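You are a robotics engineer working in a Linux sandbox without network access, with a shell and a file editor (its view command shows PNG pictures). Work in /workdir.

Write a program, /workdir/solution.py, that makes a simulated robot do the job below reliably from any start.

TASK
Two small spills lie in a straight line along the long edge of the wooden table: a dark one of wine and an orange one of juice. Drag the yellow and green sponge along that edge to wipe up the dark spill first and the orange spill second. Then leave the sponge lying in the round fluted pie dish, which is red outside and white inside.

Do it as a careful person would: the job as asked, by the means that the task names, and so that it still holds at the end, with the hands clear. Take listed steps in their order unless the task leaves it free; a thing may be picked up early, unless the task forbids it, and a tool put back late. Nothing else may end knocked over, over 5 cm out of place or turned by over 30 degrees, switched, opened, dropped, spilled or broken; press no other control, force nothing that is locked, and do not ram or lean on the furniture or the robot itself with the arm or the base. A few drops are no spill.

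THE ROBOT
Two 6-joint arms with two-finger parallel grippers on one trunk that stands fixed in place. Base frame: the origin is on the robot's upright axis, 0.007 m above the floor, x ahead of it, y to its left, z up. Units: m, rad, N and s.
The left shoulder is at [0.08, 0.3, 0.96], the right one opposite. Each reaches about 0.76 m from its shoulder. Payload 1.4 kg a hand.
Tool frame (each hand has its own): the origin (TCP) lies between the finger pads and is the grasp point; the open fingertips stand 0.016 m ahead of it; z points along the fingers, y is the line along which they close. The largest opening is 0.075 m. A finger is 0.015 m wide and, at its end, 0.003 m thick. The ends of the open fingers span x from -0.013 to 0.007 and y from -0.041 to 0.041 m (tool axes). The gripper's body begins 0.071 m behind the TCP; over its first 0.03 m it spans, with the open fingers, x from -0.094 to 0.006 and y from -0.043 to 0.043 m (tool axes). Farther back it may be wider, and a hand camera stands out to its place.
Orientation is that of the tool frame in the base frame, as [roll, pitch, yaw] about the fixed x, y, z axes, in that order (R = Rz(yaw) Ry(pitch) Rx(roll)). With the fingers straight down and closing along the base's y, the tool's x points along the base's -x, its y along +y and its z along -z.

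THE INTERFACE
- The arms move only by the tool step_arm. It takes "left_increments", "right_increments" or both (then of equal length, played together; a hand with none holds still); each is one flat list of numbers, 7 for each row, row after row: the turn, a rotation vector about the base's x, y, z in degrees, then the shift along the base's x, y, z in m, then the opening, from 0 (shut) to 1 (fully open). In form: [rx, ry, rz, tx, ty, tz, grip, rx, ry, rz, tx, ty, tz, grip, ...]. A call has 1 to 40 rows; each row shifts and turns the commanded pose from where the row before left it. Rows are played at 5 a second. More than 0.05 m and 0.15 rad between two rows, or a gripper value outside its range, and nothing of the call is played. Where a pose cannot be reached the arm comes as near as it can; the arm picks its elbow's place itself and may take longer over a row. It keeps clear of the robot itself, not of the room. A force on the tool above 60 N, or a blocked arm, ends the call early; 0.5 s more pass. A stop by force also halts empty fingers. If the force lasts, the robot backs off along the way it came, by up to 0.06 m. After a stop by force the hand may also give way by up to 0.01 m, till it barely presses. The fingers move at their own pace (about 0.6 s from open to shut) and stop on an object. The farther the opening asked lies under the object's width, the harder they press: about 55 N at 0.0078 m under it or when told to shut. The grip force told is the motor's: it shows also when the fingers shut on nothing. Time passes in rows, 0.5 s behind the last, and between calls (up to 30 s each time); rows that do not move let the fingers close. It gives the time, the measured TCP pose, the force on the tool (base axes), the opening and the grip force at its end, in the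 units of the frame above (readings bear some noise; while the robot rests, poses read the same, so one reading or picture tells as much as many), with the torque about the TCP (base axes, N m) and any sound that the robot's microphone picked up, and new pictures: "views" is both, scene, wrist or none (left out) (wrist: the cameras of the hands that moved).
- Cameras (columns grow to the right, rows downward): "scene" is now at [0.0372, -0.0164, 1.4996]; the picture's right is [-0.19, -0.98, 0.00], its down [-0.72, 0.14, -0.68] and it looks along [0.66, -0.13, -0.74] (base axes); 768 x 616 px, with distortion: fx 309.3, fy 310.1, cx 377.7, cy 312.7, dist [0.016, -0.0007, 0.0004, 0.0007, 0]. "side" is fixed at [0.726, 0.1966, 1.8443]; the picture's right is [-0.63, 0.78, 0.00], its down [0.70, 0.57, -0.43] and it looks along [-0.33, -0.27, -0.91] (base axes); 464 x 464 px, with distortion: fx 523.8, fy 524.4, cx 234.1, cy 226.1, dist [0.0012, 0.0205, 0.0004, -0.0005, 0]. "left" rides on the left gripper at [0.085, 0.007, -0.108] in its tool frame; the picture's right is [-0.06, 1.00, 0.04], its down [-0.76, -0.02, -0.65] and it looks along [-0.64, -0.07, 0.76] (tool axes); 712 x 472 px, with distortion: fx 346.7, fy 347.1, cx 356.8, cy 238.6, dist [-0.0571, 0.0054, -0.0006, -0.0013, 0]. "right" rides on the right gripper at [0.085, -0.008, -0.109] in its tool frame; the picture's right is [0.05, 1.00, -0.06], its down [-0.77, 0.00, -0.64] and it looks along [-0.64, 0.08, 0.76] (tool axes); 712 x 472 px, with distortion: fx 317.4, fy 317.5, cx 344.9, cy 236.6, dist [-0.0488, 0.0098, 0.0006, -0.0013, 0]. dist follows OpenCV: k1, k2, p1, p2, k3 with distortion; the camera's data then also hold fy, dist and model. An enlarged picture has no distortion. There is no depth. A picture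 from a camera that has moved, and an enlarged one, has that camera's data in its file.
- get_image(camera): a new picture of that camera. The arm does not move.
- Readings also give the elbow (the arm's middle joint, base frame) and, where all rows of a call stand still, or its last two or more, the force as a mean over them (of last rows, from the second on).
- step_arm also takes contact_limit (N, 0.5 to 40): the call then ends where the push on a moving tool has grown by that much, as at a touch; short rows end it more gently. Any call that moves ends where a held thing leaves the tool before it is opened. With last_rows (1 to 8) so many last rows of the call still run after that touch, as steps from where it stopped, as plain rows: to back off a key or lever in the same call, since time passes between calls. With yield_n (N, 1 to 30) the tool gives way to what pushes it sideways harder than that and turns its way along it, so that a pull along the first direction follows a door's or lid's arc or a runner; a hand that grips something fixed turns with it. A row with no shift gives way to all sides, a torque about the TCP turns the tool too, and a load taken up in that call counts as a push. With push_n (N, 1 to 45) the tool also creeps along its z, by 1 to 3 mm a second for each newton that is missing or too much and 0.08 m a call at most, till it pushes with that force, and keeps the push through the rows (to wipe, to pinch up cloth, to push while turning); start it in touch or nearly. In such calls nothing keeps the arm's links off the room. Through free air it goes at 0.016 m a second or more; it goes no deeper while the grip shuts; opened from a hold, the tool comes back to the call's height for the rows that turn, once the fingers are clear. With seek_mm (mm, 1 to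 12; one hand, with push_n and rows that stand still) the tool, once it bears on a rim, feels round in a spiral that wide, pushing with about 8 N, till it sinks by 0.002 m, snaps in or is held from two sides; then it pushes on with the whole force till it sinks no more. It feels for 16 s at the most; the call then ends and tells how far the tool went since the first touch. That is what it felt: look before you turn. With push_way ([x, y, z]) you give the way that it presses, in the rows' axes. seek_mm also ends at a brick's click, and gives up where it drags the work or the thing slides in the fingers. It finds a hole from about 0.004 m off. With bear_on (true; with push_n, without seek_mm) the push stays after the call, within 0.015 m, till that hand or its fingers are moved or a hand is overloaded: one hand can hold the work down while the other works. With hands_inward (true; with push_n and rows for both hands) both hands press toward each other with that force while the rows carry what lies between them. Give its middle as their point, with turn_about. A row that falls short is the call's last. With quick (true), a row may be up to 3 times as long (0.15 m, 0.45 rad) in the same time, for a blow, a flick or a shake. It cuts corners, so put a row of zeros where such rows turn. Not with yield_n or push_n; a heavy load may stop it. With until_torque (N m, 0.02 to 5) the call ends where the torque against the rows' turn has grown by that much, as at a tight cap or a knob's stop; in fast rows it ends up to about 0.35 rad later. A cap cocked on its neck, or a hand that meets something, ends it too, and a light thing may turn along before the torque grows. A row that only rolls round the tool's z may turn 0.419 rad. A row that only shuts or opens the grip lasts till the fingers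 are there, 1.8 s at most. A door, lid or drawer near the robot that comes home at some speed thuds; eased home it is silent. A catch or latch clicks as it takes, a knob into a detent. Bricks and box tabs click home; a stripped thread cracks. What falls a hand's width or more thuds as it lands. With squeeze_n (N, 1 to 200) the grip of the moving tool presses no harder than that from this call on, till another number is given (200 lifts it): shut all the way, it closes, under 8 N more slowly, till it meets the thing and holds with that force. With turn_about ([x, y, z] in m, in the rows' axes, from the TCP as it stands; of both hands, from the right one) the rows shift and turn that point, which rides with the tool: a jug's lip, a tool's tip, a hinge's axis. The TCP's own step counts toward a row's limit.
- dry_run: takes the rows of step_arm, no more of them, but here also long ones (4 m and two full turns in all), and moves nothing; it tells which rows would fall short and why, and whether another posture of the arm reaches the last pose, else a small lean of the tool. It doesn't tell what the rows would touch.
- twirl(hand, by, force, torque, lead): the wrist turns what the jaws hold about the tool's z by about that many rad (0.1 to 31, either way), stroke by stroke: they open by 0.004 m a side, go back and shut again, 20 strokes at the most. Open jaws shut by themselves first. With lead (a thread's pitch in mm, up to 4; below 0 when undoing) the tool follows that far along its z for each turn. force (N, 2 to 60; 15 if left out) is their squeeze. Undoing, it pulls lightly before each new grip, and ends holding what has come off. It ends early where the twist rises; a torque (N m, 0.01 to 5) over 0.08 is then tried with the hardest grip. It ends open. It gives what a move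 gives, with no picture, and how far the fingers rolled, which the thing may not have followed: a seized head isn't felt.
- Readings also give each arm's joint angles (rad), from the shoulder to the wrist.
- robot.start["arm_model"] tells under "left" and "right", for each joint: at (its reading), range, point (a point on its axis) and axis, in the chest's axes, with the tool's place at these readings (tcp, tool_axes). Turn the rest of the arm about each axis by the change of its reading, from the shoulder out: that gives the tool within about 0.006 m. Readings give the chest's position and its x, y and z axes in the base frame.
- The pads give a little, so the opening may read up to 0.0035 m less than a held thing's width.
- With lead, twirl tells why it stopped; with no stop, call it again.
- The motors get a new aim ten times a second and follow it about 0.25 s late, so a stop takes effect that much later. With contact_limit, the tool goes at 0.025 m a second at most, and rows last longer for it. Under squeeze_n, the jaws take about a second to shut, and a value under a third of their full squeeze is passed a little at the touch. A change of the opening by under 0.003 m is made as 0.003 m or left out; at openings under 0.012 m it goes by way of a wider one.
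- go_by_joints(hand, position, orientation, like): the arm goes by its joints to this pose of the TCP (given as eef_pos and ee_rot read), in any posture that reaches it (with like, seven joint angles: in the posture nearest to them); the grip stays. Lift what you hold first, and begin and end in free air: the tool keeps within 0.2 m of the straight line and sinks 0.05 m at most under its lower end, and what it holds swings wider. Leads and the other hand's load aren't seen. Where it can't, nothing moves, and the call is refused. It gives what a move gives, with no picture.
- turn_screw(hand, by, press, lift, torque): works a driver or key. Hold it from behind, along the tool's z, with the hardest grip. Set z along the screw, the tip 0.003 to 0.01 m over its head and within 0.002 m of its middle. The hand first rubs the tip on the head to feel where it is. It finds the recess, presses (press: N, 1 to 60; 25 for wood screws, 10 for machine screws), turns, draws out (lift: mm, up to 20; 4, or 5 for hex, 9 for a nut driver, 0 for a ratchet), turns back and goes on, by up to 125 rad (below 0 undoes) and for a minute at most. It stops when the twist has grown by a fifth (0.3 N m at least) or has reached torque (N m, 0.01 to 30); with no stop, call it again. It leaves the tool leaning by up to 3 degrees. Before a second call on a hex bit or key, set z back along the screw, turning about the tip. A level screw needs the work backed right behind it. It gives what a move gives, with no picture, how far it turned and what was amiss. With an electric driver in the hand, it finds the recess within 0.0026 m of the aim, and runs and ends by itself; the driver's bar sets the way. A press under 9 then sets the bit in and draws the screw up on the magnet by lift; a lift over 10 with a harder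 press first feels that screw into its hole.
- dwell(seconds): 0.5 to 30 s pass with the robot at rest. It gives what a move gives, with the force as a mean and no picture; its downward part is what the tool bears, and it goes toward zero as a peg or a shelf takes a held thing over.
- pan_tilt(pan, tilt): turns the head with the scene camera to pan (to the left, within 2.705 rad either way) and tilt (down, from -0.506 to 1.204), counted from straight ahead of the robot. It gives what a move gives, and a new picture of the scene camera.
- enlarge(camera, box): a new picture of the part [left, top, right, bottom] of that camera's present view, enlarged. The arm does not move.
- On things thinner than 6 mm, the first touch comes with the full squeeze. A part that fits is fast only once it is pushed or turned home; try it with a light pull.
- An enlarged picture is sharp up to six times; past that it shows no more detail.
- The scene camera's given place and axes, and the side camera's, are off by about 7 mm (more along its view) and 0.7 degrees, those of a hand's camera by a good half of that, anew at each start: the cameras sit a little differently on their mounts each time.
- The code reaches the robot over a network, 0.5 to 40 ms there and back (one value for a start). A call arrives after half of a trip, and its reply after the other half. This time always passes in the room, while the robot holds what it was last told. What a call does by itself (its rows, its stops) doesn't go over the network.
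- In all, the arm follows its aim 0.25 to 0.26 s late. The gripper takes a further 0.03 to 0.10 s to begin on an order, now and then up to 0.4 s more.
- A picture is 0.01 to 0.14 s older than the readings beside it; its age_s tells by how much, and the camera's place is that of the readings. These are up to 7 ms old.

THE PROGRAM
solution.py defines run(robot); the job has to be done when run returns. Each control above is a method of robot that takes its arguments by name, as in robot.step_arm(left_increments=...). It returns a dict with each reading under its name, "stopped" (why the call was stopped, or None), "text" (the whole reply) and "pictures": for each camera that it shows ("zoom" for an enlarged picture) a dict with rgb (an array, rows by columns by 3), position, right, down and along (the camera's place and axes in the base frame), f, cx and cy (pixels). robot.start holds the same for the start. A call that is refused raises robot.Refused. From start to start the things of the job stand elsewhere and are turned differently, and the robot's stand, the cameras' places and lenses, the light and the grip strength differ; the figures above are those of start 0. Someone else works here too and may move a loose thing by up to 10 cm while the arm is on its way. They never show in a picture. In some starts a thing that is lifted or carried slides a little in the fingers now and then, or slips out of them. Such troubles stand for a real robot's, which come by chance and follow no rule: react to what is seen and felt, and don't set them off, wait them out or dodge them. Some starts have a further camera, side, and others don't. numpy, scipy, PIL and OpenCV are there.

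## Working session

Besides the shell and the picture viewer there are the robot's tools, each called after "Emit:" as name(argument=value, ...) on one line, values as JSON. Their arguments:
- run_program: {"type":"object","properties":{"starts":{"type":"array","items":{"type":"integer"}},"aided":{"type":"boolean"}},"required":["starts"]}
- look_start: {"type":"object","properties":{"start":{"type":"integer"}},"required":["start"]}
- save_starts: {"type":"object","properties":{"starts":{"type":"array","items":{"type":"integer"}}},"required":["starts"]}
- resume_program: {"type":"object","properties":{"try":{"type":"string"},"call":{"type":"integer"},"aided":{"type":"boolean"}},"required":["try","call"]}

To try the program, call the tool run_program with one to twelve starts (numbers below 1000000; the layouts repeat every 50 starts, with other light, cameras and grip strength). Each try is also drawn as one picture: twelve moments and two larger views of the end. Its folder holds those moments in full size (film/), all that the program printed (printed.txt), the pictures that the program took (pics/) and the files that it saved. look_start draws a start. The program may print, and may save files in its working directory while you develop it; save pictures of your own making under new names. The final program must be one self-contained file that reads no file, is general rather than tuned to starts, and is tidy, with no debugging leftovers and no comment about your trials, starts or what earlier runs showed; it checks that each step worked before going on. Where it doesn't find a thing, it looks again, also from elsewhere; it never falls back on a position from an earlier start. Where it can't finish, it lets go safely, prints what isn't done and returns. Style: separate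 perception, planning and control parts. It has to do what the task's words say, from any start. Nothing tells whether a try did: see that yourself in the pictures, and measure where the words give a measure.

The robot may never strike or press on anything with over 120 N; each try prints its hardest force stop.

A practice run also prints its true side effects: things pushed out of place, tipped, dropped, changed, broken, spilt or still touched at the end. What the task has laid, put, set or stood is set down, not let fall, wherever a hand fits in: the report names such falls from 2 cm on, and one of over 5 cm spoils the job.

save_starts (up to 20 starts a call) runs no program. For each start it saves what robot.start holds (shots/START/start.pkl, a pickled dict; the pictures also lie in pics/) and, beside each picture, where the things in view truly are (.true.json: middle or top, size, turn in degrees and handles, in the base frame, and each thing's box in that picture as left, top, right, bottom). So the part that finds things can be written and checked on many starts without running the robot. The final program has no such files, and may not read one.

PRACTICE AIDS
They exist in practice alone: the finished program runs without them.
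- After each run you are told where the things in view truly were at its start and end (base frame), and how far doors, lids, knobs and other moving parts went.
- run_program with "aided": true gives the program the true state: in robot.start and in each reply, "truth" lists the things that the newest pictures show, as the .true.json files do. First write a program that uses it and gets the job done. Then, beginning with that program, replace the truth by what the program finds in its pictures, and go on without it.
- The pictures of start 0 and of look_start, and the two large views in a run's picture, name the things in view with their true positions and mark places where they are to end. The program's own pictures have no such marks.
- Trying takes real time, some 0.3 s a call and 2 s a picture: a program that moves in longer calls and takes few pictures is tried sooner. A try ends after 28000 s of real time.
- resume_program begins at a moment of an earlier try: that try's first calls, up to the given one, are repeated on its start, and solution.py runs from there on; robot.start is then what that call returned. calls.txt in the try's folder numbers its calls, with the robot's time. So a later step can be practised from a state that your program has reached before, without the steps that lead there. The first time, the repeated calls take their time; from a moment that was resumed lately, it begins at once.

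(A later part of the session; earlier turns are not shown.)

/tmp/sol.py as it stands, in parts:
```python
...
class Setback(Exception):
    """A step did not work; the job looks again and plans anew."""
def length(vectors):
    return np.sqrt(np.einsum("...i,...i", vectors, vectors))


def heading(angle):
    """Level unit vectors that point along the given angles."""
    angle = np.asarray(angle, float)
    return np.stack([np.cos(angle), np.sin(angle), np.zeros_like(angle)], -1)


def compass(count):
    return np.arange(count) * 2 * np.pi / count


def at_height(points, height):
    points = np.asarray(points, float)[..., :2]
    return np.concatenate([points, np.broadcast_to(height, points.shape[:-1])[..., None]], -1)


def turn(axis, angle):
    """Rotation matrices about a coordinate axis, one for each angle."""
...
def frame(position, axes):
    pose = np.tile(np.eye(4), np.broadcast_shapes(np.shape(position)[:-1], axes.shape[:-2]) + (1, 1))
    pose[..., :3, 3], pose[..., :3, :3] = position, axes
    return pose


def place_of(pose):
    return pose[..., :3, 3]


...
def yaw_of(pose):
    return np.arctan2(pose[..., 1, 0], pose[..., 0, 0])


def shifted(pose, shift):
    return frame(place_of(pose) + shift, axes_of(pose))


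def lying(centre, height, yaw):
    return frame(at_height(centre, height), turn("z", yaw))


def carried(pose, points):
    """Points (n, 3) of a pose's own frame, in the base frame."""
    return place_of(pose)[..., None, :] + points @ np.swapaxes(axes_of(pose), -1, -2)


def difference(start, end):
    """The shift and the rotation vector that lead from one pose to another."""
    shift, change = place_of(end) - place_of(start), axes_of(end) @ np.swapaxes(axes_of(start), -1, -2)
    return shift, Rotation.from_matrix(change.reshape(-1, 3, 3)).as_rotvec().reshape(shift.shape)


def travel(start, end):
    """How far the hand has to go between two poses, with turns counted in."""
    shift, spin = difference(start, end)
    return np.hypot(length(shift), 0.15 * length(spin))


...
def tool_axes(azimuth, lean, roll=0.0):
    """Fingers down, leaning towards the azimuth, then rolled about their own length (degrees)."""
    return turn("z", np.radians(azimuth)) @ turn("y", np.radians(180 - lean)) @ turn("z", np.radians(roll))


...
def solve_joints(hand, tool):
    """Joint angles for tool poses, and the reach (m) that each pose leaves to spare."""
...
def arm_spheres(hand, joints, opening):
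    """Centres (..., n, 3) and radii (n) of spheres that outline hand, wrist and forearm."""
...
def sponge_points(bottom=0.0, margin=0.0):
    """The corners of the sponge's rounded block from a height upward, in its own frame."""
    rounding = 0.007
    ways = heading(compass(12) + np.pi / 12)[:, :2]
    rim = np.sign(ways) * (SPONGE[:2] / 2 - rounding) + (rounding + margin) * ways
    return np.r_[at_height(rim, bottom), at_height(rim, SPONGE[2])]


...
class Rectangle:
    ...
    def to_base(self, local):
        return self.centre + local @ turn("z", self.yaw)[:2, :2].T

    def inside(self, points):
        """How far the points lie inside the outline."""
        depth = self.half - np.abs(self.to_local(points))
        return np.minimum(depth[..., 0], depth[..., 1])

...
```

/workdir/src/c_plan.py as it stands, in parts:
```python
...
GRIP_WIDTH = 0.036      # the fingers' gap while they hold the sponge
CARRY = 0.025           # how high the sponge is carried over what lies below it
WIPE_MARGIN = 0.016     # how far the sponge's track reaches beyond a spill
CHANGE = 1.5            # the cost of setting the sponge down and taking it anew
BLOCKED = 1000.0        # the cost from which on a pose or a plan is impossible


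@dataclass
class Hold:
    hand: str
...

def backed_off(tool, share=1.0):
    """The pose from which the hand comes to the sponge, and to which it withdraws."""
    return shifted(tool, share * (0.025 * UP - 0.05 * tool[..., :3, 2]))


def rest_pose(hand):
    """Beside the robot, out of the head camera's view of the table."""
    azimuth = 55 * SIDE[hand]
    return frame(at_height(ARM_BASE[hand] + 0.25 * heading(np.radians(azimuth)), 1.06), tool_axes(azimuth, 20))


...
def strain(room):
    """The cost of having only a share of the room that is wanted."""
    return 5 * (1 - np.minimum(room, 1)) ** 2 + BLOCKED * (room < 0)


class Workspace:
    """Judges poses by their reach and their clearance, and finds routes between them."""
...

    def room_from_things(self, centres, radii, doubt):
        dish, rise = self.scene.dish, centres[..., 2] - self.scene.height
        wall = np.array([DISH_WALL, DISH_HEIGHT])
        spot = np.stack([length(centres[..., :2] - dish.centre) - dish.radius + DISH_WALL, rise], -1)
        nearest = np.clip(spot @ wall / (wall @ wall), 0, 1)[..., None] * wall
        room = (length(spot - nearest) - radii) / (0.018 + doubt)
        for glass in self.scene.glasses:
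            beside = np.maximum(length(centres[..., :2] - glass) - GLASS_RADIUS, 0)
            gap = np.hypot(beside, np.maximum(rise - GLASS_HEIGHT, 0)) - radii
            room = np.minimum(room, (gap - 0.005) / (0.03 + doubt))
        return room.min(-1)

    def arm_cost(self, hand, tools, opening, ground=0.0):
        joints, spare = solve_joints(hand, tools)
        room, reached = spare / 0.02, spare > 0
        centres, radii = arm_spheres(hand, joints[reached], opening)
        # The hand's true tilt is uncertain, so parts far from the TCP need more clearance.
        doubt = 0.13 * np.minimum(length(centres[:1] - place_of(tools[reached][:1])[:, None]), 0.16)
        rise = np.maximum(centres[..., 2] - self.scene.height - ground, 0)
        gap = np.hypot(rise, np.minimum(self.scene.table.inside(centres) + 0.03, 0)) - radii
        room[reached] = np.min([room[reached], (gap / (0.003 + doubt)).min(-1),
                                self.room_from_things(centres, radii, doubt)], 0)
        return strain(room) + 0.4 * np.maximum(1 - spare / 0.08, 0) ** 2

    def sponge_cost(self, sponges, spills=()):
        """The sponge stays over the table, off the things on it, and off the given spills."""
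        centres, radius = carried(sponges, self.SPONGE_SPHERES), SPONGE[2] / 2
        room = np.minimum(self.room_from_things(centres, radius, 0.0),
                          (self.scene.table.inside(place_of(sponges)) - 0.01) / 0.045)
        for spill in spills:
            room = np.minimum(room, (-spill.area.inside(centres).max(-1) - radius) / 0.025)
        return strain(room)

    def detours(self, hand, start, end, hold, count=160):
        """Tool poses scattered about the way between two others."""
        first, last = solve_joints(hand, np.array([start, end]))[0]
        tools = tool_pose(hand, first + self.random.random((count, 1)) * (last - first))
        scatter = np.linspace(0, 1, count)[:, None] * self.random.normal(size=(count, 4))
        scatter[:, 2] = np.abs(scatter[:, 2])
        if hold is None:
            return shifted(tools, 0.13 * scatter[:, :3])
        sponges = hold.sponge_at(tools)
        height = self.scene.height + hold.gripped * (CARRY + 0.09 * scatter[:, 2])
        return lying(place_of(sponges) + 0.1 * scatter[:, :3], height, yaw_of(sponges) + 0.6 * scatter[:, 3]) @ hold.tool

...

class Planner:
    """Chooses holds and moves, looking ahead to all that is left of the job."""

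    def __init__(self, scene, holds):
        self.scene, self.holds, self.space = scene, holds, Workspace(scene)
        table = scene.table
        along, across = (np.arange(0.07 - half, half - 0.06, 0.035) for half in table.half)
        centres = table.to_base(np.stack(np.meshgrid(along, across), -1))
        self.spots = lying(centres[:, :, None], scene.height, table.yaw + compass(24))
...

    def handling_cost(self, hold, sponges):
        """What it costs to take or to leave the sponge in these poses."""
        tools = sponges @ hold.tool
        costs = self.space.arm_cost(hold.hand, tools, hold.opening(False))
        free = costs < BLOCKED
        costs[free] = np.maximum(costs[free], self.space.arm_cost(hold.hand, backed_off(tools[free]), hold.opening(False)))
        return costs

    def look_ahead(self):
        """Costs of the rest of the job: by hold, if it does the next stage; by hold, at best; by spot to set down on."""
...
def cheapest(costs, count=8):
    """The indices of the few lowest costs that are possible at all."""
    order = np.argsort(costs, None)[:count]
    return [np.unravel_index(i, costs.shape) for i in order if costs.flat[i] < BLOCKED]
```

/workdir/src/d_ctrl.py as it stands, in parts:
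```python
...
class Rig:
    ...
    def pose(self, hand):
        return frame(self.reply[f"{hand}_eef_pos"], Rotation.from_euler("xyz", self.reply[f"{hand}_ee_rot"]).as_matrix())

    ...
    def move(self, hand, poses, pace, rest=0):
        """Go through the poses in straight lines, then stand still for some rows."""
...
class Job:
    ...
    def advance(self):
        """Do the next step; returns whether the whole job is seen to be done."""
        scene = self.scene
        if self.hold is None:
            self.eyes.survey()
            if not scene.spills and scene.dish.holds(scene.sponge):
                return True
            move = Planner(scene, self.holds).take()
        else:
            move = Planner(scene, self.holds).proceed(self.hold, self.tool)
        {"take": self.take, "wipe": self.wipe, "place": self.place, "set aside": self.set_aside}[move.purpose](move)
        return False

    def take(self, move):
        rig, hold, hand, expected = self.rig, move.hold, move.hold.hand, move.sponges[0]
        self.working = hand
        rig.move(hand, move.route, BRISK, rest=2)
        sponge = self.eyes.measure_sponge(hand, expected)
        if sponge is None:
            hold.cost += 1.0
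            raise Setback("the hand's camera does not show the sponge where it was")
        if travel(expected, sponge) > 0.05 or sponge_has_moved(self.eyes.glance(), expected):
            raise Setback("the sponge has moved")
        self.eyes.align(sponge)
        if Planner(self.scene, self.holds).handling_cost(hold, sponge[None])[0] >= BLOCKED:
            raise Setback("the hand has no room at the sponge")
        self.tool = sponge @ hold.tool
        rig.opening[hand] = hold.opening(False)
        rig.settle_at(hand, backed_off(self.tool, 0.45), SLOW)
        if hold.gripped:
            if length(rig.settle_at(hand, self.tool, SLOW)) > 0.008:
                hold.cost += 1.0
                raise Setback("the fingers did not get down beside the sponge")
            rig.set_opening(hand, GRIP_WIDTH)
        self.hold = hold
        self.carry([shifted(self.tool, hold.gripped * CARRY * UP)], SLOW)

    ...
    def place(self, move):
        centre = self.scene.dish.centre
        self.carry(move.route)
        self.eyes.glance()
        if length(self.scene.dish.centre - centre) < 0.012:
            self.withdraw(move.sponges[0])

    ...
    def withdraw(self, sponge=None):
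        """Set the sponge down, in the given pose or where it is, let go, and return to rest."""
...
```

```bash
cd /workdir && python3 - <<'E'
s=open('src/c_plan.py').read()
a=s.index("@dataclass\nclass Hold"); b=s.index("def backed_off")
s=s[:a]+'''@dataclass(eq=False)
class Hold:
    hand: str
    gripped: bool        # between the fingers, or else pinned to the table under their tips
    tool: np.ndarray     # the tool's pose in the sponge's frame
    cost: float
    steers: bool = True  # whether the sponge keeps its heading when it is dragged sideways
    twist: int = 0       # steps of YAWS by which it is turned from the last untwisted hold in the list

    def opening(self, holding):
        return self.gripped * (GRIP_WIDTH if holding else FULL_OPENING)

    def effort(self):
        """The cost of moving the sponge by a metre."""
        return 1.0 if self.gripped else 5.0

    def raised(self, pose):
        return shifted(pose, self.gripped * CARRY * UP)

    def sponge_at(self, tool):
        return tool @ np.linalg.inv(self.tool)


@dataclass
class Move:
    purpose: str         # "take", "wipe", "place" or "set aside"
    hold: Hold
    route: np.ndarray    # tool poses that lead to where the work begins
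    sponges: np.ndarray  # the sponge's poses during the work


def list_holds():
    """Grips across the sponge's width, and pins on its top; leaning and holding off-centre add reach."""
    holds = []
    for hand, lean, offset in product(HANDS, (-30, -15, 0, 15, 25, 35, 42), (0.0, 0.02)):
        tool = frame([-np.copysign(offset, lean), 0.0, 0.025], tool_axes(0, lean))
        holds.append(Hold(hand, True, tool, 15 * offset + 0.004 * abs(lean - 15)))
    pins = ((40, 0.0), (53, 0.0), (62, 0.0), (68, 0.0), (66, 0.35), (74, 0.75))
    for hand, (lean, offset), roll, twist in product(HANDS, pins, (-88, -68, 68, 88), range(0, len(YAWS) // 2, 2)):
        way, axes = heading(YAWS[twist]), tool_axes(np.degrees(YAWS[twist]), lean, roll)
        touch = (SPONGE[2] - 0.002) * UP - offset * SPONGE / 2 * np.sign(way) * np.sqrt(np.abs(way))
        cost = 1.5 + 0.06 * max(lean - 50, 0) + 3 * offset
        holds.append(Hold(hand, False, frame(touch - 0.012 * axes[:, 2], axes), cost, not offset, twist))
    return holds


'''+s[b:]
s=s.replace('''is impossible
''','''is impossible
YAWS = compass(24)
''')
a=s.index("    def room_from_things"); b=s.index("    def sponge_cost")
s=s[:a]+'''    def room_from_things(self, centres, radii, doubt):
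        """The share of the wanted clearance that spheres keep from the dish's wall and from the glasses."""
        dish = self.scene.dish
        x, y, z = np.moveaxis(centres - self.scene.height * UP, -1, 0)
        out = np.sqrt((x - dish.centre[0]) ** 2 + (y - dish.centre[1]) ** 2) - dish.radius + DISH_WALL
        up_the_wall = np.clip((out * DISH_WALL + z * DISH_HEIGHT) / (DISH_WALL ** 2 + DISH_HEIGHT ** 2), 0, 1)
        gap = np.sqrt((out - up_the_wall * DISH_WALL) ** 2 + (z - up_the_wall * DISH_HEIGHT) ** 2) - radii
        room = gap / (0.018 + doubt)
        above = np.maximum(z - GLASS_HEIGHT, 0)
        for glass in self.scene.glasses:
            beside = np.maximum(np.sqrt((x - glass[0]) ** 2 + (y - glass[1]) ** 2) - GLASS_RADIUS, 0)
            room = np.minimum(room, (np.sqrt(beside ** 2 + above ** 2) - radii - 0.005) / (0.03 + doubt))
        return room.min(-1)

    def arm_cost(self, hand, tools, opening, ground=0.0):
        joints, spare = solve_joints(hand, tools)
        room, reached = spare / 0.02, spare > 0
        centres, radii = arm_spheres(hand, joints[reached], opening)
        # The hand's true tilt is uncertain, so parts far from the TCP need more clearance.
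        doubt = 0.13 * np.minimum(length(centres[:1] - place_of(tools[reached][:1])[:, None]), 0.16)
        above = np.maximum(centres[..., 2] - self.scene.height - ground, 0)
        beside = np.minimum(self.scene.table.inside(centres) + 0.03, 0)
        from_table = ((np.sqrt(above ** 2 + beside ** 2) - radii) / (0.003 + doubt)).min(-1)
        room[reached] = np.min([room[reached], from_table, self.room_from_things(centres, radii, doubt)], 0)
        return strain(room) + 0.4 * np.maximum(1 - spare / 0.08, 0) ** 2

'''+s[b:]
a=s.index("class Planner")
s=s[:a]+'''def cheapest(costs, count):
    """The indices of the few lowest costs that are possible at all."""
    return [np.unravel_index(i, costs.shape) for i in np.argsort(costs, None)[:count] if costs.flat[i] < BLOCKED]


class Planner:
    """Chooses holds and moves, looking ahead through the stages that are left: each spill, then the dish."""

    def __init__(self, scene, holds):
        self.scene, self.holds, self.space = scene, holds, Workspace(scene)
        along, across = (np.arange(0.07 - half, half - 0.06, 0.035) for half in scene.table.half)
        centres = scene.table.to_base(np.stack(np.meshgrid(along, across), -1))
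        self.spots = lying(centres[:, :, None], scene.height, scene.table.yaw + YAWS)

    def strokes(self, spill):
        """Ways to drag the sponge along the edge, over a spill and back in a second lane, and their costs."""
        paths, costs = [], []
        styles = ((0.16, WIPE_MARGIN, 0.0), (0.08, WIPE_MARGIN, 0.3), (0.04, WIPE_MARGIN, 1.0), (0.04, 0.004, 2.5))
        for yaw, (run_up, margin, cost) in product(YAWS, styles):
            along, across, _ = carried(lying([0, 0], 0, yaw), sponge_points(margin=-0.003)).max(0)
            lane = max(spill.wet.half[1] + margin - across, margin / 2)
            end = max(spill.wet.half[0] - along, -0.01) + 2 * margin + 0.02 * abs(np.sin(2 * yaw))
            corners = np.array([(-run_up, -lane), (end, -lane), (end, lane), (-min(run_up, 0.07), lane)])
            paths.append(lying(spill.area.to_base(spill.wet.centre + corners), self.scene.height, spill.area.yaw + yaw))
            costs.append(cost + 40 * lane)
        return np.array(paths), np.array(costs)

    def placings(self, hand):
        """Poses in which to leave the sponge on the dish's floor, and their costs; a tilt adds reach."""
        dish = self.scene.dish
        floor = at_height(dish.centre, self.scene.height + DISH_FLOOR)
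        out = at_height(floor - ARM_BASE[hand], 0.0)
        out /= length(out)
        poses, costs = [], []
        offsets = np.arange(0, dish.radius - DISH_WALL - 0.028, 0.01)
        for offset, tilt, gap in product(offsets, np.radians([0, 12, 24, 36, 48]), (0, 0.012)):
            axes = Rotation.from_rotvec(tilt * np.cross(out, UP)).as_matrix() @ turn("z", YAWS)
            rise = gap - (sponge_points() @ axes[:, 2].T).min(0)
            fall = rise - SPONGE[2] / 2 * (1 - np.cos(tilt))
            poses.append(frame(floor - offset * out + rise[:, None] * UP, axes))
            costs.append(12 * offset + 250 * fall)
        return np.concatenate(poses)[:, None], np.concatenate(costs)

    def work(self, stage, hand):
        """The ways to do a stage, and what they cost whatever the hold."""
        spills = self.scene.spills
        paths, costs = self.strokes(spills[stage]) if stage < len(spills) else self.placings(hand)
        return paths, costs + self.space.sponge_cost(paths, spills[stage + 1:]).max(-1)

    def work_costs(self, stage, hold, work):
        paths, costs = work
        if stage < len(self.scene.spills) and hold.steers:
            return costs + self.space.arm_cost(hold.hand, paths @ hold.tool, hold.opening(True)).max(-1)
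        return costs + (self.space.handling_cost(hold, paths[:, 0]) if hold.gripped else BLOCKED)

    def distance_to(self, stage, sponges):
        places = [spill.area.centre for spill in self.scene.spills] + [self.scene.dish.centre]
        return length(place_of(sponges)[..., :2] - places[stage])

    def look_ahead(self):
        """For each hold, what the next stage costs, what the stages after it cost, and what all of them
        cost if the sponge is first set down, for each spot."""
        spills, spots = self.scene.spills, self.spots
        handling = []
        for hold in self.holds:
            if not hold.twist:
                untwisted = self.space.handling_cost(hold, spots).astype(np.float32)
            handling.append(np.roll(untwisted, -hold.twist, -1))
        handling = np.stack(handling, -1)
        gripped, price, effort = np.array([(h.gripped, h.cost, h.effort()) for h in self.holds], np.float32).T
        in_dish = self.distance_to(len(spills), spots) < self.scene.dish.radius
        best, onward = np.zeros(len(self.holds)), np.zeros(in_dish.shape)
        for stage in reversed(range(len(spills) + 1)):
            distance = self.distance_to(stage, spots)
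            # A pinned sponge is let go after each wipe, and taken anew from about there.
            later = np.where(gripped, best, np.median(onward[distance < 0.06]))
            works = {hand: self.work(stage, hand) for hand in HANDS}
            now = np.array([self.work_costs(stage, hold, works[hold.hand]).min() for hold in self.holds])
            direct = (now + later + effort * distance[..., None]).astype(np.float32)
            lying_cost = CHANGE + self.space.sponge_cost(spots, spills[stage:]) + BLOCKED * in_dish
            by_change = np.inf
            for _ in range(3):
                onward = (handling + price + np.minimum(direct, by_change)).min(-1)
                onward = np.minimum(onward, np.roll(onward, len(YAWS) // 2, -1))
                # The sponge never comes to lie quite as planned, so a spot's neighbours count too.
                around = ndimage.uniform_filter(np.minimum(onward, onward.min() + 6), 3, mode=("nearest", "nearest", "wrap"))
                onward = lying_cost + np.maximum(onward, (onward + around) / 2)
                leaving = handling + onward[..., None].astype(np.float32)
                by_change = leaving.min((0, 1, 2)) + 0.2 * effort
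            best = np.minimum(now + later, by_change)
        return now, later, leaving

    def take(self):
        """The move that takes hold of the sponge where it lies."""
        now, later, leaving = self.look_ahead()
        sponges = self.scene.sponge @ lying([0, 0], 0, compass(2))
        to_spots = np.array([travel(sponge, self.spots) for sponge in sponges])
        costs = np.array([hold.cost + self.space.handling_cost(hold, sponges)
                          + np.minimum(now[i] + later[i] + hold.effort() * self.distance_to(0, sponges),
                                       (leaving[..., i] + hold.effort() * to_spots).min((1, 2, 3)))
                          for i, hold in enumerate(self.holds)])
        for i, side in cheapest(costs, 8):
            hold = self.holds[i]
            route = self.space.route(hold.hand, rest_pose(hold.hand), backed_off(sponges[side] @ hold.tool))
            if route is not None:
                return Move("take", hold, route, sponges[[side]])
        raise Setback("no hand can get to the sponge and go on with it")

    def proceed(self, hold, tool):
        """The next move with the sponge in hand: the next stage, or to a spot where another hold takes over."""
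        _, later, leaving = (costs[..., self.holds.index(hold)] for costs in self.look_ahead())
        work = self.work(0, hold.hand)
        paths = [*work[0], *self.spots.reshape(-1, 1, 4, 4)]
        costs = np.r_[self.work_costs(0, hold, work) + later - 0.5, leaving.ravel()]
        starts = hold.raised(np.array([path[0] for path in paths]) @ hold.tool)
        if not self.scene.spills:
            starts[:len(work[0]), 2, 3] += DISH_HEIGHT - DISH_FLOOR
        way = hold.effort() * travel(tool, starts)
        # Where no route leads to the best choices, nearer ones are tried.
        for (i,) in dict.fromkeys(choice for weight in (1, 3, 8) for choice in cheapest(costs + weight * way, 4)):
            route = self.space.route(hold.hand, tool, starts[i], hold)
            if route is not None:
                purpose = "set aside" if i >= len(work[0]) else "wipe" if self.scene.spills else "place"
                return Move(purpose, hold, route, paths[i])
        raise Setback("there is no way on with the sponge")

    def stand_aside(self, hold, tool, eye):
        """A route that takes arm and sponge out of the head camera's view of the spill that is due."""
        spills, sponges = self.scene.spills, hold.raised(self.spots)
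        tools = sponges @ hold.tool
        costs = self.space.arm_cost(hold.hand, tools, hold.opening(True)) + self.space.sponge_cost(sponges, spills)
        centres, radii = arm_spheres(hold.hand, solve_joints(hold.hand, tools)[0], hold.opening(True))
        sight = at_height(spills[0].area.centre, self.scene.height) - eye
        share = (centres - eye) @ sight / (sight @ sight)
        gaps = length(centres - eye - share[..., None] * sight) - radii - share * spills[0].area.half.max()
        for choice in cheapest(costs + 4 * travel(tool, tools) + BLOCKED * (gaps.min(-1) < 0.04), 3):
            route = self.space.route(hold.hand, tool, tools[choice], hold)
            if route is not None:
                return route
        return None
'''
s=s.replace('''    def detours(''','''    def handling_cost(self, hold, sponges):
        """What it costs to take or to leave the sponge in these poses."""
        tools, opening = sponges @ hold.tool, hold.opening(False)
        costs = self.arm_cost(hold.hand, tools, opening)
        free = costs < BLOCKED
        costs[free] = np.maximum(costs[free], self.arm_cost(hold.hand, backed_off(tools[free]), opening))
        return costs

    def detours(''')
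open('src/c_plan.py','w').write(s)
s=open('src/d_ctrl.py').read()
s=s.replace("Planner(self.scene, self.holds).handling_cost","Workspace(self.scene).handling_cost")
s=s.replace("[shifted(self.tool, hold.gripped * CARRY * UP)]","[hold.raised(self.tool)]")
open('src/d_ctrl.py','w').write(s)
E
export OMP_NUM_THREADS=1 OPENBLAS_NUM_THREADS=1
python3 dev/p1.py 0 1 4 5 6 9 10 11 12 13 14 15 16 17 18 19 20 21 22 23 > /tmp/a.txt & python3 dev/p1.py 24 25 26 27 28 29 30 31 32 33 34 35 36 37 38 39 52 53 57 58 > /tmp/b.txt; wait; cat /tmp/a.txt /tmp/b.txt
```

```text
0 g2 | Rgrip42/0 2.2 wipe(y150 -0.16) 0.0 wipe(y150 -0.16) 0.1 aside(0.438,0.034,0.893,11) 0.0 | Lgrip42/0 0.0 place off0.05 tilt0 0.1 [1.3s]
1 g2 | Rgrip42/0 0.4 wipe(y105 -0.16) 0.0 aside(0.416,0.037,0.907,6) 0.0 | Lgrip42/0 0.0 wipe(y90 -0.16) 0.0 place off0.04 tilt0 0.0 [1.4s]
4 g2 | Rpress az60 l53 r-88 1.4 wipe(y30 -0.16) 0.1 letgo | Lgrip42/0 0.0 wipe(y30 -0.16) 0.0 place off0.02 tilt0 0.1 [1.3s]
5 g2 | Rgrip42/0 0.1 wipe(y75 -0.16) 0.0 wipe(y120 -0.16) 0.0 aside(0.444,0.052,0.910,11) 0.0 | Lgrip42/0 0.0 place off0.05 tilt0 0.1 [1.3s]
6 g2 | Rpress az60 l62 r88 0.7 wipe(y75 -0.08) 1.6 letgo | Lpress az150 l40 r68 0.3 aside(0.429,0.069,0.905,-167) 0.0 | Rgrip42/20 0.0 wipe(y105 -0.08) 1.1 place off0.02 tilt0 0.1 [1.4s]
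9 g2 | Lpress az30 l62 r88 0.8 wipe(y45 -0.16) 0.0 letgo | Lgrip42/0 0.0 wipe(y45 -0.16) 0.0 place off0.03 tilt0 0.0 [1.3s]
10 g2 | Rgrip42/0 0.0 wipe(y105 -0.16) 0.0 aside(0.433,0.048,0.908,6) 0.0 | Lgrip42/0 0.0 wipe(y90 -0.16) 0.0 place off0.04 tilt0 0.0 [1.3s]
11 g2 | Rpress az150 l62 r88 0.2 aside(0.593,-0.145,0.906,-150) 0.0 | Rgrip42/0 0.0 wipe(y120 -0.16) 0.0 wipe(y120 -0.16) 0.0 aside(0.451,0.029,0.906,0) 0.0 | Lgrip42/20 0.0 place off0.04 tilt0 0.2 [1.3s]
12 g2 | Rpress az150 l53 r68 0.0 wipe(y150 -0.08) 1.4 letgo | Rpress az0 l53 r-88 0.2 aside(0.421,0.119,0.905,31) 0.0 | Rgrip42/20 0.0 wipe(y90 -0.04) 0.4 place off0.02 tilt0 0.0 [1.5s]
13 g2 | Lpress az150 l53 r88 0.2 wipe(y90 -0.16) 0.0 letgo | Lgrip42/20 0.0 wipe(y90 -0.16) 0.0 aside(0.479,0.322,0.890,9) 0.0 | Lgrip42/20 0.0 aside(0.479,0.322,0.890,9) 0.0 | Lgrip42/20 0.0 aside(0.479,0.322,0.890,9) 0.0 | Lgrip42/20 0.0 aside(0.479,0.322,0.890,9) 0.0 | Lgrip42/20 0.0 aside(0.479,0.322,0.890,9) 0.0 | Lgrip42/20 0.0 aside(0.479,0.322,0.890,9) 0.0 | Lgrip42/20 0.0 [1.1s]
14 g2 | Lgrip42/20 0.2 wipe(y30 -0.16) 0.1 wipe(y45 -0.16) 0.0 place off0.02 tilt0 0.1 [1.3s]
15 g2 | Lpress az30 l68 r88 0.7 wipe(y30 -0.16) 0.1 letgo | Lgrip42/0 0.0 wipe(y45 -0.16) 0.0 place off0.04 tilt0 0.1 [1.3s]
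16 g2 | Rpress az60 l40 r68 0.0 wipe(y45 -0.16) 0.0 letgo | Lgrip42/20 0.0 wipe(y45 -0.16) 0.0 !!! there is no way on with the sponge [1.3s]
17 g2 | Rpress az60 l68 r88 2.8 wipe(y60 -0.16) 0.1 letgo | Lgrip42/0 0.0 wipe(y60 -0.16) 0.0 place off0.04 tilt0 0.0 [1.2s]
18 g2  !!! no hand can get to the sponge and go on with it [1.6s]
19 g2 | Rpress az150 l40 r-88 0.1 aside(0.591,-0.177,0.903,-146) 0.0 | Rgrip42/0 0.0 wipe(y120 -0.16) 0.0 wipe(y120 -0.16) 0.0 aside(0.471,0.025,0.903,4) 0.0 | Lgrip42/0 0.0 !!! there is no way on with the sponge [1.6s]
20 g2 | Rgrip42/0 0.7 wipe(y120 -0.16) 0.0 wipe(y135 -0.16) 0.1 aside(0.455,0.030,0.906,-0) 0.0 | Lgrip42/0 0.0 place off0.04 tilt0 0.1 [1.3s]
21 g2 | Rgrip42/20 0.2 wipe(y105 -0.16) 0.0 aside(0.457,0.037,0.907,6) 0.0 | Lgrip42/0 0.0 wipe(y90 -0.16) 0.0 place off0.03 tilt0 0.0 [1.3s]
22 g2 | Rpress az150 l40 r-68 0.0 wipe(y150 -0.16) 0.0 letgo | Rgrip35/0 0.0 aside(0.411,0.056,0.895,18) 0.0 | Lgrip35/0 0.0 wipe(y105 -0.16) 0.0 place off0.04 tilt0 0.0 [1.4s]
23 g2 | Rgrip42/0 0.2 wipe(y120 -0.16) 0.0 aside(0.411,0.038,0.905,8) 0.0 | Lgrip42/0 0.0 wipe(y105 -0.16) 0.0 place off0.02 tilt0 0.1 [1.3s]
24 g3 | Rpress az30 l53 r68 0.0 wipe(y75 -0.08) 0.3 letgo | Lpress az150 l40 r88 0.2 aside(0.507,0.013,0.892,-163) 0.0 | Rgrip42/20 0.0 wipe(y105 -0.08) 1.4 place off0.00 tilt0 0.2 [1.4s]
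25 g2 | Rgrip42/0 0.2 wipe(y120 -0.16) 0.0 wipe(y135 -0.16) 0.1 aside(0.425,0.088,0.909,20) 0.0 | Lgrip42/0 0.0 place off0.03 tilt0 0.1 [1.2s]
26 g2 | Rpress az150 l53 r-68 0.8 wipe(y120 -0.16) 0.0 letgo | Rgrip42/0 0.0 aside(0.437,0.018,0.908,-2) 0.0 | Lgrip42/0 0.0 wipe(y90 -0.16) 0.0 place off0.05 tilt0 0.1 [1.3s]
27 g2 | Rpress az150 l66 r-68 1.5 aside(0.404,-0.150,0.903,174) 0.0 | Lgrip42/20 0.2 wipe(y45 -0.16) 0.1 wipe(y45 -0.16) 0.0 place off0.01 tilt0 0.1 [1.3s]
28 g2 | Rpress az0 l53 r-68 0.4 wipe(y75 -0.16) 0.0 letgo | Lgrip42/0 0.0 wipe(y75 -0.16) 0.0 place off0.03 tilt0 0.1 [1.3s]
29 g2 | Lpress az60 l62 r88 0.5 wipe(y150 -0.16) 0.1 letgo | Rgrip42/0 0.0 aside(0.450,-0.001,0.905,-2) 0.0 | Lgrip42/0 0.0 wipe(y90 -0.16) 0.0 !!! there is no way on with the sponge [1.3s]
30 g2 | Lpress az120 l53 r68 0.0 wipe(y120 -0.08) 0.2 letgo | Lpress az0 l62 r-68 0.3 aside(0.568,0.092,0.894,-25) 0.2 | Lpress az30 l68 r-88 0.5 wipe(y15 -0.04) 1.2 letgo | Lpress az30 l62 r-88 0.4 aside(0.461,0.117,0.894,-40) 0.2 | Lgrip42/0 0.0 place off0.03 tilt0 0.0 [1.3s]
31 g2 | Lgrip25/0 0.1 aside(0.407,0.167,0.899,-38) 0.0 | Lgrip42/20 0.0 wipe(y90 -0.08) 0.3 aside(0.619,0.157,0.899,-38) 0.0 | Lpress az0 l62 r-68 0.0 wipe(y45 -0.16) 0.7 letgo | Lpress az0 l40 r88 0.2 aside(0.615,0.192,0.899,-8) 0.0 | Lgrip42/0 0.0 place off0.03 tilt0 0.0 [1.4s]
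32 g2 | Rgrip42/0 0.1 wipe(y150 -0.16) 0.0 aside(0.430,0.031,0.897,-2) 0.0 | Lgrip35/20 0.0 wipe(y30 -0.16) 0.0 place off0.00 tilt0 0.1 [1.3s]
33 g2 | Rgrip42/20 0.7 wipe(y135 -0.16) 0.0 aside(0.412,0.088,0.902,19) 0.0 | Lgrip35/0 0.0 wipe(y105 -0.16) 0.0 place off0.03 tilt0 0.1 [1.4s]
34 g2 | Rpress az0 l53 r-68 0.1 wipe(y105 -0.16) 0.0 letgo | Rgrip42/0 0.0 aside(0.486,0.029,0.894,3) 0.0 | Lgrip42/20 0.0 wipe(y90 -0.16) 0.0 place off0.05 tilt0 0.9 [1.4s]
35 g2 | Rpress az90 l53 r-68 0.5 wipe(y30 -0.16) 0.1 letgo | Lgrip42/0 0.0 wipe(y30 -0.16) 0.0 place off0.04 tilt0 0.1 [1.4s]
36 g2 | Rpress az120 l40 r88 0.0 wipe(y15 -0.16) 0.0 letgo | Lgrip42/0 0.0 wipe(y15 -0.16) 0.0 place off0.04 tilt0 0.0 [1.3s]
37 g2 | Lgrip42/20 0.2 wipe(y45 -0.16) 0.1 wipe(y30 -0.16) 0.0 place off0.02 tilt0 0.0 [1.5s]
38 g2 | Rgrip42/0 0.2 wipe(y105 -0.16) 0.0 wipe(y105 -0.16) 0.0 aside(0.415,-0.167,0.903,11) 0.0 | Rgrip42/0 0.0 aside(0.415,-0.167,0.903,11) 0.0 | Rgrip42/0 0.0 aside(0.415,-0.167,0.903,11) 0.0 | Rgrip42/0 0.0 aside(0.415,-0.167,0.903,11) 0.0 | Rgrip42/0 0.0 aside(0.415,-0.167,0.903,11) 0.0 | Rgrip42/0 0.0 aside(0.415,-0.167,0.903,11) 0.0 | Rgrip42/0 0.0 aside(0.415,-0.167,0.903,11) 0.0  [1.3s]
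39 g2 | Rpress az60 l40 r-88 0.0 wipe(y45 -0.16) 0.0 letgo | Lgrip35/0 0.0 wipe(y45 -0.16) 0.0 place off0.02 tilt0 0.0 [1.4s]
52 g2 | Rpress az90 l40 r88 0.0 wipe(y30 -0.16) 0.0 letgo | Lgrip42/0 0.0 wipe(y30 -0.16) 0.0 place off0.03 tilt0 0.1 [1.4s]
53 g2 | Lgrip42/20 0.1 wipe(y45 -0.16) 0.1 wipe(y45 -0.16) 0.0 place off0.01 tilt0 0.1 [1.5s]
57 g2 | Rpress az0 l53 r-88 0.0 wipe(y105 -0.16) 0.0 letgo | Rgrip42/0 0.0 aside(0.533,0.015,0.909,2) 0.1 | Lgrip42/20 0.0 wipe(y60 -0.16) 0.1 aside(0.527,0.155,0.909,-13) 0.0 | Lgrip42/20 0.0 aside(0.527,0.155,0.909,-13) 0.0 | Lgrip42/20 0.0 aside(0.527,0.155,0.909,-13) 0.0 | Lgrip42/20 0.0 aside(0.527,0.155,0.909,-13) 0.0 | Lgrip42/20 0.0 aside(0.527,0.155,0.909,-13) 0.0 | Lgrip42/20 0.0 [1.1s]
58 g2 | Rpress az60 l40 r-68 0.0 wipe(y45 -0.16) 0.0 letgo | Rpress az60 l40 r-68 0.0 aside(0.556,-0.019,0.897,-21) 0.0 | Lgrip35/20 0.2 wipe(y60 -0.08) 0.2 aside(0.577,0.190,0.897,-21) 0.0 | Lgrip35/20 0.0 aside(0.577,0.190,0.897,-21) 0.0 | Lgrip35/20 0.0 aside(0.577,0.190,0.897,-21) 0.0 | Lgrip35/20 0.0 aside(0.577,0.190,0.897,-21) 0.0 | Lgrip35/20 0.0 aside(0.577,0.190,0.897,-21) 0.0 | Lgrip35/20 0.0 [1.1s]
```

```bash
cd /workdir && python3 - <<'E'
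s=open('src/c_plan.py').read()
s=s.replace('''"""Poses in which to leave the sponge on the dish's floor, and their costs; a tilt adds reach."""''','''"""Ways from above the rim down to the dish's floor, and their costs; tilting the sponge adds reach."""''')
s=s.replace('''        return np.concatenate(poses)[:, None], np.concatenate(costs)
''','''        way_in = np.outer((1.0, 0.5, 0.0), (DISH_HEIGHT - DISH_FLOOR + CARRY) * UP - DISH_WALL * out)
        return shifted(np.concatenate(poses)[:, None], way_in), np.concatenate(costs)
''')
s=s.replace('''        if stage < len(self.scene.spills) and hold.steers:
            return costs + self.space.arm_cost(hold.hand, paths @ hold.tool, hold.opening(True)).max(-1)
        return costs + (self.space.handling_cost(hold, paths[:, 0]) if hold.gripped else BLOCKED)
''','''        wiping = stage < len(self.scene.spills)
        if not (hold.steers if wiping else hold.gripped):
            return costs + BLOCKED
        moving = self.space.arm_cost(hold.hand, paths @ hold.tool, hold.opening(True)).max(-1)
        if wiping:
            return costs + moving + (not hold.gripped)
        return costs + np.maximum(moving, self.space.handling_cost(hold, paths[:, -1]))
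''')
s=s.replace('''        starts = hold.raised(np.array([path[0] for path in paths]) @ hold.tool)
        if not self.scene.spills:
            starts[:len(work[0]), 2, 3] += DISH_HEIGHT - DISH_FLOOR
''','''        starts = np.array([path[0] for path in paths])
        starts[:, 2, 3] = np.maximum(starts[:, 2, 3], self.scene.height + hold.gripped * CARRY)
        starts = starts @ hold.tool
''')
s=s.replace('''        above = np.maximum(centres[..., 2] - self.scene.height - ground, 0)
''','''        ground = np.maximum(ground, DISH_FLOOR * (length(centres[..., :2] - scene.dish.centre) < scene.dish.radius))
        above = np.maximum(centres[..., 2] - scene.height - ground, 0)
''').replace('''        beside = np.minimum(self.scene.table.inside(centres) + 0.03, 0)''','''        beside = np.minimum(scene.table.inside(centres) + 0.03, 0)''').replace('''        joints, spare = solve_joints(hand, tools)
        room, reached''','''        scene = self.scene
        joints, spare = solve_joints(hand, tools)
        room, reached''')
open('src/c_plan.py','w').write(s)
s=open('src/d_ctrl.py').read()
s=s.replace("self.withdraw(move.sponges[0])","self.withdraw(move.sponges[-1])")
open('src/d_ctrl.py','w').write(s)
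E
sed -i 's/s=m.sponges\[0\]; o+=f. place/s=m.sponges[-1]; o+=f'"'"' place/' dev/p1.py
cat > dev/trace.py <<'E'


# ---------------- dev only ----------------
def run(robot):
    import sys, pickle, time, traceback
    out = sys.stdout
    sys.stdout = open('log.txt', 'w', buffering=1)
    np.set_printoptions(linewidth=200, suppress=True, precision=3)
    brief = []
    def hs(h):
        z=h.tool[:3,2]; lean=np.degrees(np.arccos(-z[2])); az=np.degrees(np.arctan2(z[1],z[0]))
        if h.gripped: return f"{h.hand[0].upper()}grip{lean*np.sign(z[0]+1e-9):.0f}/{abs(h.tool[0,3])*1000:.0f}"
        m=tool_axes(az,lean).T@h.tool[:3,:3]
        return f"{h.hand[0].upper()}pin(az{az:.0f} l{lean:.0f} r{np.degrees(np.arctan2(m[1,0],m[0,0])):.0f})"
    def ps(p): return 'None' if p is None else f"({p[0,3]:.3f},{p[1,3]:.3f},{p[2,3]:.3f},{np.degrees(yaw_of(p))%180:.0f})"
    def ts(r):
        for s in r.get('truth', []):
            if s['name']=='sponge':
                c=np.array(s['corners']);e=[c[1]-c[0]+c[2]-c[3],c[2]-c[1]+c[3]-c[0]];L=[np.linalg.norm(x[:2]) for x in e];k=int(np.argmax(L))
                return f"truth {s['centre']} {np.degrees(np.arctan2(e[k][1],e[k][0]))%180:.0f} top {s['top_z']}"
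        return ''
    shots = []
    class R:
        start = robot.start; Refused = robot.Refused
        def __getattr__(s, name):
            def f(**k):
                r = getattr(robot, name)(**k)
                if r.get('pictures'):
                    print(f'  pic{len(shots)}', name, k.get('camera'), ts(r))
                    sc = job.scene
                    shots.append(dict(name=name, pictures=r['pictures'], truth=r.get('truth'), reply={a: b for a, b in job.rig.reply.items() if a != 'pictures'}, shift=job.eyes.shift.copy(),
                        scene=pickle.loads(pickle.dumps(__import__('dataclasses').asdict(sc)))))
                return r
            return f
    job = Job(R())
    def wrap(cls, name, before=None, after=None):
        old = getattr(cls, name)
        def f(*a, **k):
            if before: before(*a, **k)
            r = old(*a, **k)
            if after: after(r, *a, **k)
            return r
        setattr(cls, name, f)
    def moved(r, s, hand, *a, **k):
        d, w = difference(s.aim[hand], s.pose(hand)); q = s.reply
        print(f"    t={q['t']:.1f} {hand} at {place_of(s.pose(hand))} err {(d*1000).round()} rot {np.degrees(w).round(1)} F {q[hand+'_force']} w {q[hand+'_grip_width']} {q[hand+'_grip_force']}")
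    wrap(Rig, 'move', None, moved)
    def mv(s, m):
        print(m.purpose, hs(m.hold), [ps(p) for p in m.sponges], 'via', [ps(p) for p in m.route])
        brief.append(hs(m.hold) if m.purpose == 'take' else m.purpose.split()[-1] + (':' + s.scene.spills[0].name if m.purpose == 'wipe' else ''))
    for n in ('take', 'wipe', 'place', 'set_aside'): wrap(Job, n, mv)
    wrap(Eyes, 'measure_sponge', None, lambda r, s, h, e: print('  measured', ps(r), 'expected', ps(e)))
    def sv(r, s, *a):
        c = s.scene; print('  scene', f'h {c.height:.3f} shift', s.shift[:2], 'sponge', ps(c.sponge), 'dish', c.dish.centre, round(c.dish.radius, 3), 'glasses', *c.glasses, [(p.name, p.area.centre, p.wet.centre, p.wet.half) for p in c.spills])
    wrap(Eyes, 'survey', None, sv); wrap(Eyes, 'glance', None, sv)
    wrap(Eyes, 'update_spills', None, lambda r, s, p: print('  spill visible', r, [(p.name, p.wet.centre, p.wet.half) for p in s.scene.spills[:1]]))
    wrap(Setback, '__init__', lambda s, t: brief.append('!' + t[:70]))
    wrap(Job, 'give_up', lambda s, *a: brief.append('GIVE UP'))
    try:
        job.run()
    except Exception:
        print(traceback.format_exc()); brief.append('CRASH ' + traceback.format_exc()[-400:])
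    pickle.dump(shots, open('shots.pkl', 'wb'))
    print(' '.join(brief)); sys.stdout = out; print(' '.join(brief))
E
cat src/*.py dev/trace.py > solution.py
export OMP_NUM_THREADS=1 OPENBLAS_NUM_THREADS=1
python3 dev/p1.py 13 16 19 > /tmp/a.txt & python3 dev/p1.py 29 38 57 58 > /tmp/b.txt; wait; cat /tmp/a.txt /tmp/b.txt
```

```text
13 g2 | Lpress az150 l53 r88 0.2 aside(0.505,-0.068,0.890,159) 0.0 | Lgrip42/20 0.0 wipe(y60 -0.16) 0.0 wipe(y45 -0.16) 0.0 place off0.03 tilt0 0.3 [1.9s]
16 g2 | Rpress az60 l40 r68 0.0 aside(0.479,-0.090,0.896,-46) 0.0 | Lgrip42/20 0.0 wipe(y45 -0.16) 0.2 wipe(y75 -0.16) 0.0 place off0.03 tilt0 0.2 [1.5s]
19 g2 | Rpress az150 l40 r-88 0.1 aside(0.591,-0.177,0.903,-146) 0.0 | Rgrip42/0 0.0 wipe(y120 -0.16) 0.0 wipe(y120 -0.16) 0.0 aside(0.471,0.025,0.903,4) 0.0 | Lgrip42/0 0.0 place off0.05 tilt0 0.2 [2.0s]
29 g2 | Lpress az60 l62 r88 0.5 aside(0.446,-0.141,0.905,-62) 0.1 | Lgrip42/20 0.0 wipe(y45 -0.16) 0.2 wipe(y45 -0.16) 0.0 place off0.02 tilt0 0.2 [1.8s]
38 g2 | Rgrip42/0 0.2 wipe(y105 -0.16) 0.0 wipe(y105 -0.16) 0.0 place off0.04 tilt0 0.3 [2.0s]
57 g2 | Rpress az0 l53 r-88 0.0 aside(0.575,-0.159,0.909,17) 0.0 | Rgrip42/0 0.0 wipe(y105 -0.16) 0.1 aside(0.533,0.015,0.909,2) 0.1 | Lgrip42/20 0.0 wipe(y60 -0.16) 0.1 place off0.03 tilt12 1.0 [2.3s]
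58 g2 | Rpress az60 l40 r-68 0.0 aside(0.536,-0.228,0.897,-36) 0.0 | Rgrip42/0 0.0 wipe(y105 -0.16) 0.1 aside(0.556,-0.019,0.897,-6) 0.1 | Lgrip35/20 0.4 wipe(y60 -0.08) 0.2 place off0.05 tilt24 3.5 [1.4s]
```

Emit:
run_program(starts=[1,5,14,11], aided=true)

```text
start 1: the program ran to its end; ended at 133 s after 113 calls; force stops 0; side effects: sponge tipped; picture: runs/013_start1/film.png
truly, at the start (base frame, m): sponge middle [0.545, -0.092, 0.923]; pie dish middle [0.646, 0.168, 0.931], turned -70.0 degrees; wine glass middle [0.444, 0.395, 0.959], turned 83.0 degrees; wine glass middle [0.617, -0.205, 0.959], turned 110.0 degrees
truly, at the end (base frame, m): sponge middle [0.446, -0.061, 0.94]; pie dish middle [0.646, 0.168, 0.931], turned -70.0 degrees; wine glass middle [0.444, 0.395, 0.959], turned 83.0 degrees
Rgrip42/0 wipe:wine !there is no way on with the sponge Lpin(az90 l53 r-88) aside !the sponge could not be found !the sponge could not be found !the sponge could not be found !the sponge could not be found !the sponge could not be found !the sponge could not be found !the sponge could not be found !the sponge could not be found !the sponge could not be found GIVE UP

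start 5: the program ran to its end; ended at 238 s after 144 calls; force stops 0; side effects: none; picture: runs/013_start5/film.png
truly, at the start (base frame, m): sponge middle [0.597, -0.134, 0.926]; pie dish middle [0.654, 0.099, 0.932], turned -75.0 degrees; wine glass middle [0.484, 0.294, 0.962], turned 55.0 degrees; wine glass middle [0.619, -0.298, 0.962], turned 126.0 degrees
truly, at the end (base frame, m): sponge middle [0.382, -0.015, 0.926]; pie dish middle [0.654, 0.099, 0.932], turned -75.0 degrees; wine glass middle [0.484, 0.294, 0.962], turned 55.0 degrees
Rgrip42/0 !the right arm stopped: stopped in row 3 (right hand): the held thing l Rgrip42/0 !the right arm stopped: stopped in row 2 (right hand): the held thing l Rgrip42/0 !the right arm stopped: stopped in row 2 (right hand): the held thing l Rgrip42/0 !the right arm stopped: stopped in row 3 (right hand): the held thing l Rgrip35/0 !the right arm stopped: stopped in row 3 (right hand): the held thing l Rgrip35/0 !the right arm stopped: stopped in row 3 (right hand): the held thing l Rgrip35/0 !the right arm stopped: stopped in row 2 (right hand): the held thing l Rgrip35/0 !the right arm stopped: stopped in row 3 (right hand): the held thing l Rgrip35/0 !the right arm stopped: stopped in row 3 (right hand): the held thing l Rgrip35/0 wipe:wine aside Lgrip42/0 !the left arm stopped: stopped in row 3 (left hand): the held thing lef GIVE UP

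start 14: the program ran to its end; ended at 110 s after 100 calls; force stops 0; side effects: sponge tipped; sponge was laid on the spill, not wiped over it; picture: runs/013_start14/film.png
truly, at the start (base frame, m): sponge middle [0.585, -0.057, 0.908]; pie dish middle [0.665, 0.153, 0.916], turned 106.0 degrees; wine glass middle [0.441, 0.394, 0.944], turned 71.0 degrees; wine glass middle [0.594, -0.204, 0.944], turned 66.0 degrees
truly, at the end (base frame, m): sponge middle [0.549, -0.097, 0.924]; pie dish middle [0.665, 0.153, 0.916], turned 106.0 degrees; wine glass middle [0.441, 0.394, 0.944], turned 71.0 degrees
Lgrip42/20 !the hand has no room at the sponge Lpin(az0 l53 r88) aside !the sponge could not be found !the sponge could not be found !the sponge could not be found !the sponge could not be found !the sponge could not be found !the sponge could not be found !the sponge could not be found !the sponge could not be found !the sponge could not be found GIVE UP

start 11: the program ran to its end; ended at 101 s after 104 calls; force stops 0; side effects: sponge tipped; sponge was laid on the spill, not wiped over it; picture: runs/013_start11/film.png
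truly, at the start (base frame, m): sponge middle [0.735, -0.146, 0.922]; pie dish middle [0.675, 0.07, 0.929], turned -3.0 degrees; wine glass middle [0.581, 0.341, 0.958], turned 128.0 degrees; wine glass middle [0.681, -0.334, 0.958], turned 84.0 degrees
truly, at the end (base frame, m): sponge middle [0.652, -0.172, 0.954]; pie dish middle [0.675, 0.07, 0.929], turned -3.0 degrees; wine glass middle [0.581, 0.341, 0.958], turned 128.0 degrees
Rpin(az150 l53 r68) aside !the sponge could not be found !the sponge could not be found !the sponge could not be found !the sponge could not be found !the sponge could not be found !the sponge could not be found !the sponge could not be found !the sponge could not be found !the sponge could not be found !the sponge could not be found GIVE UP
```

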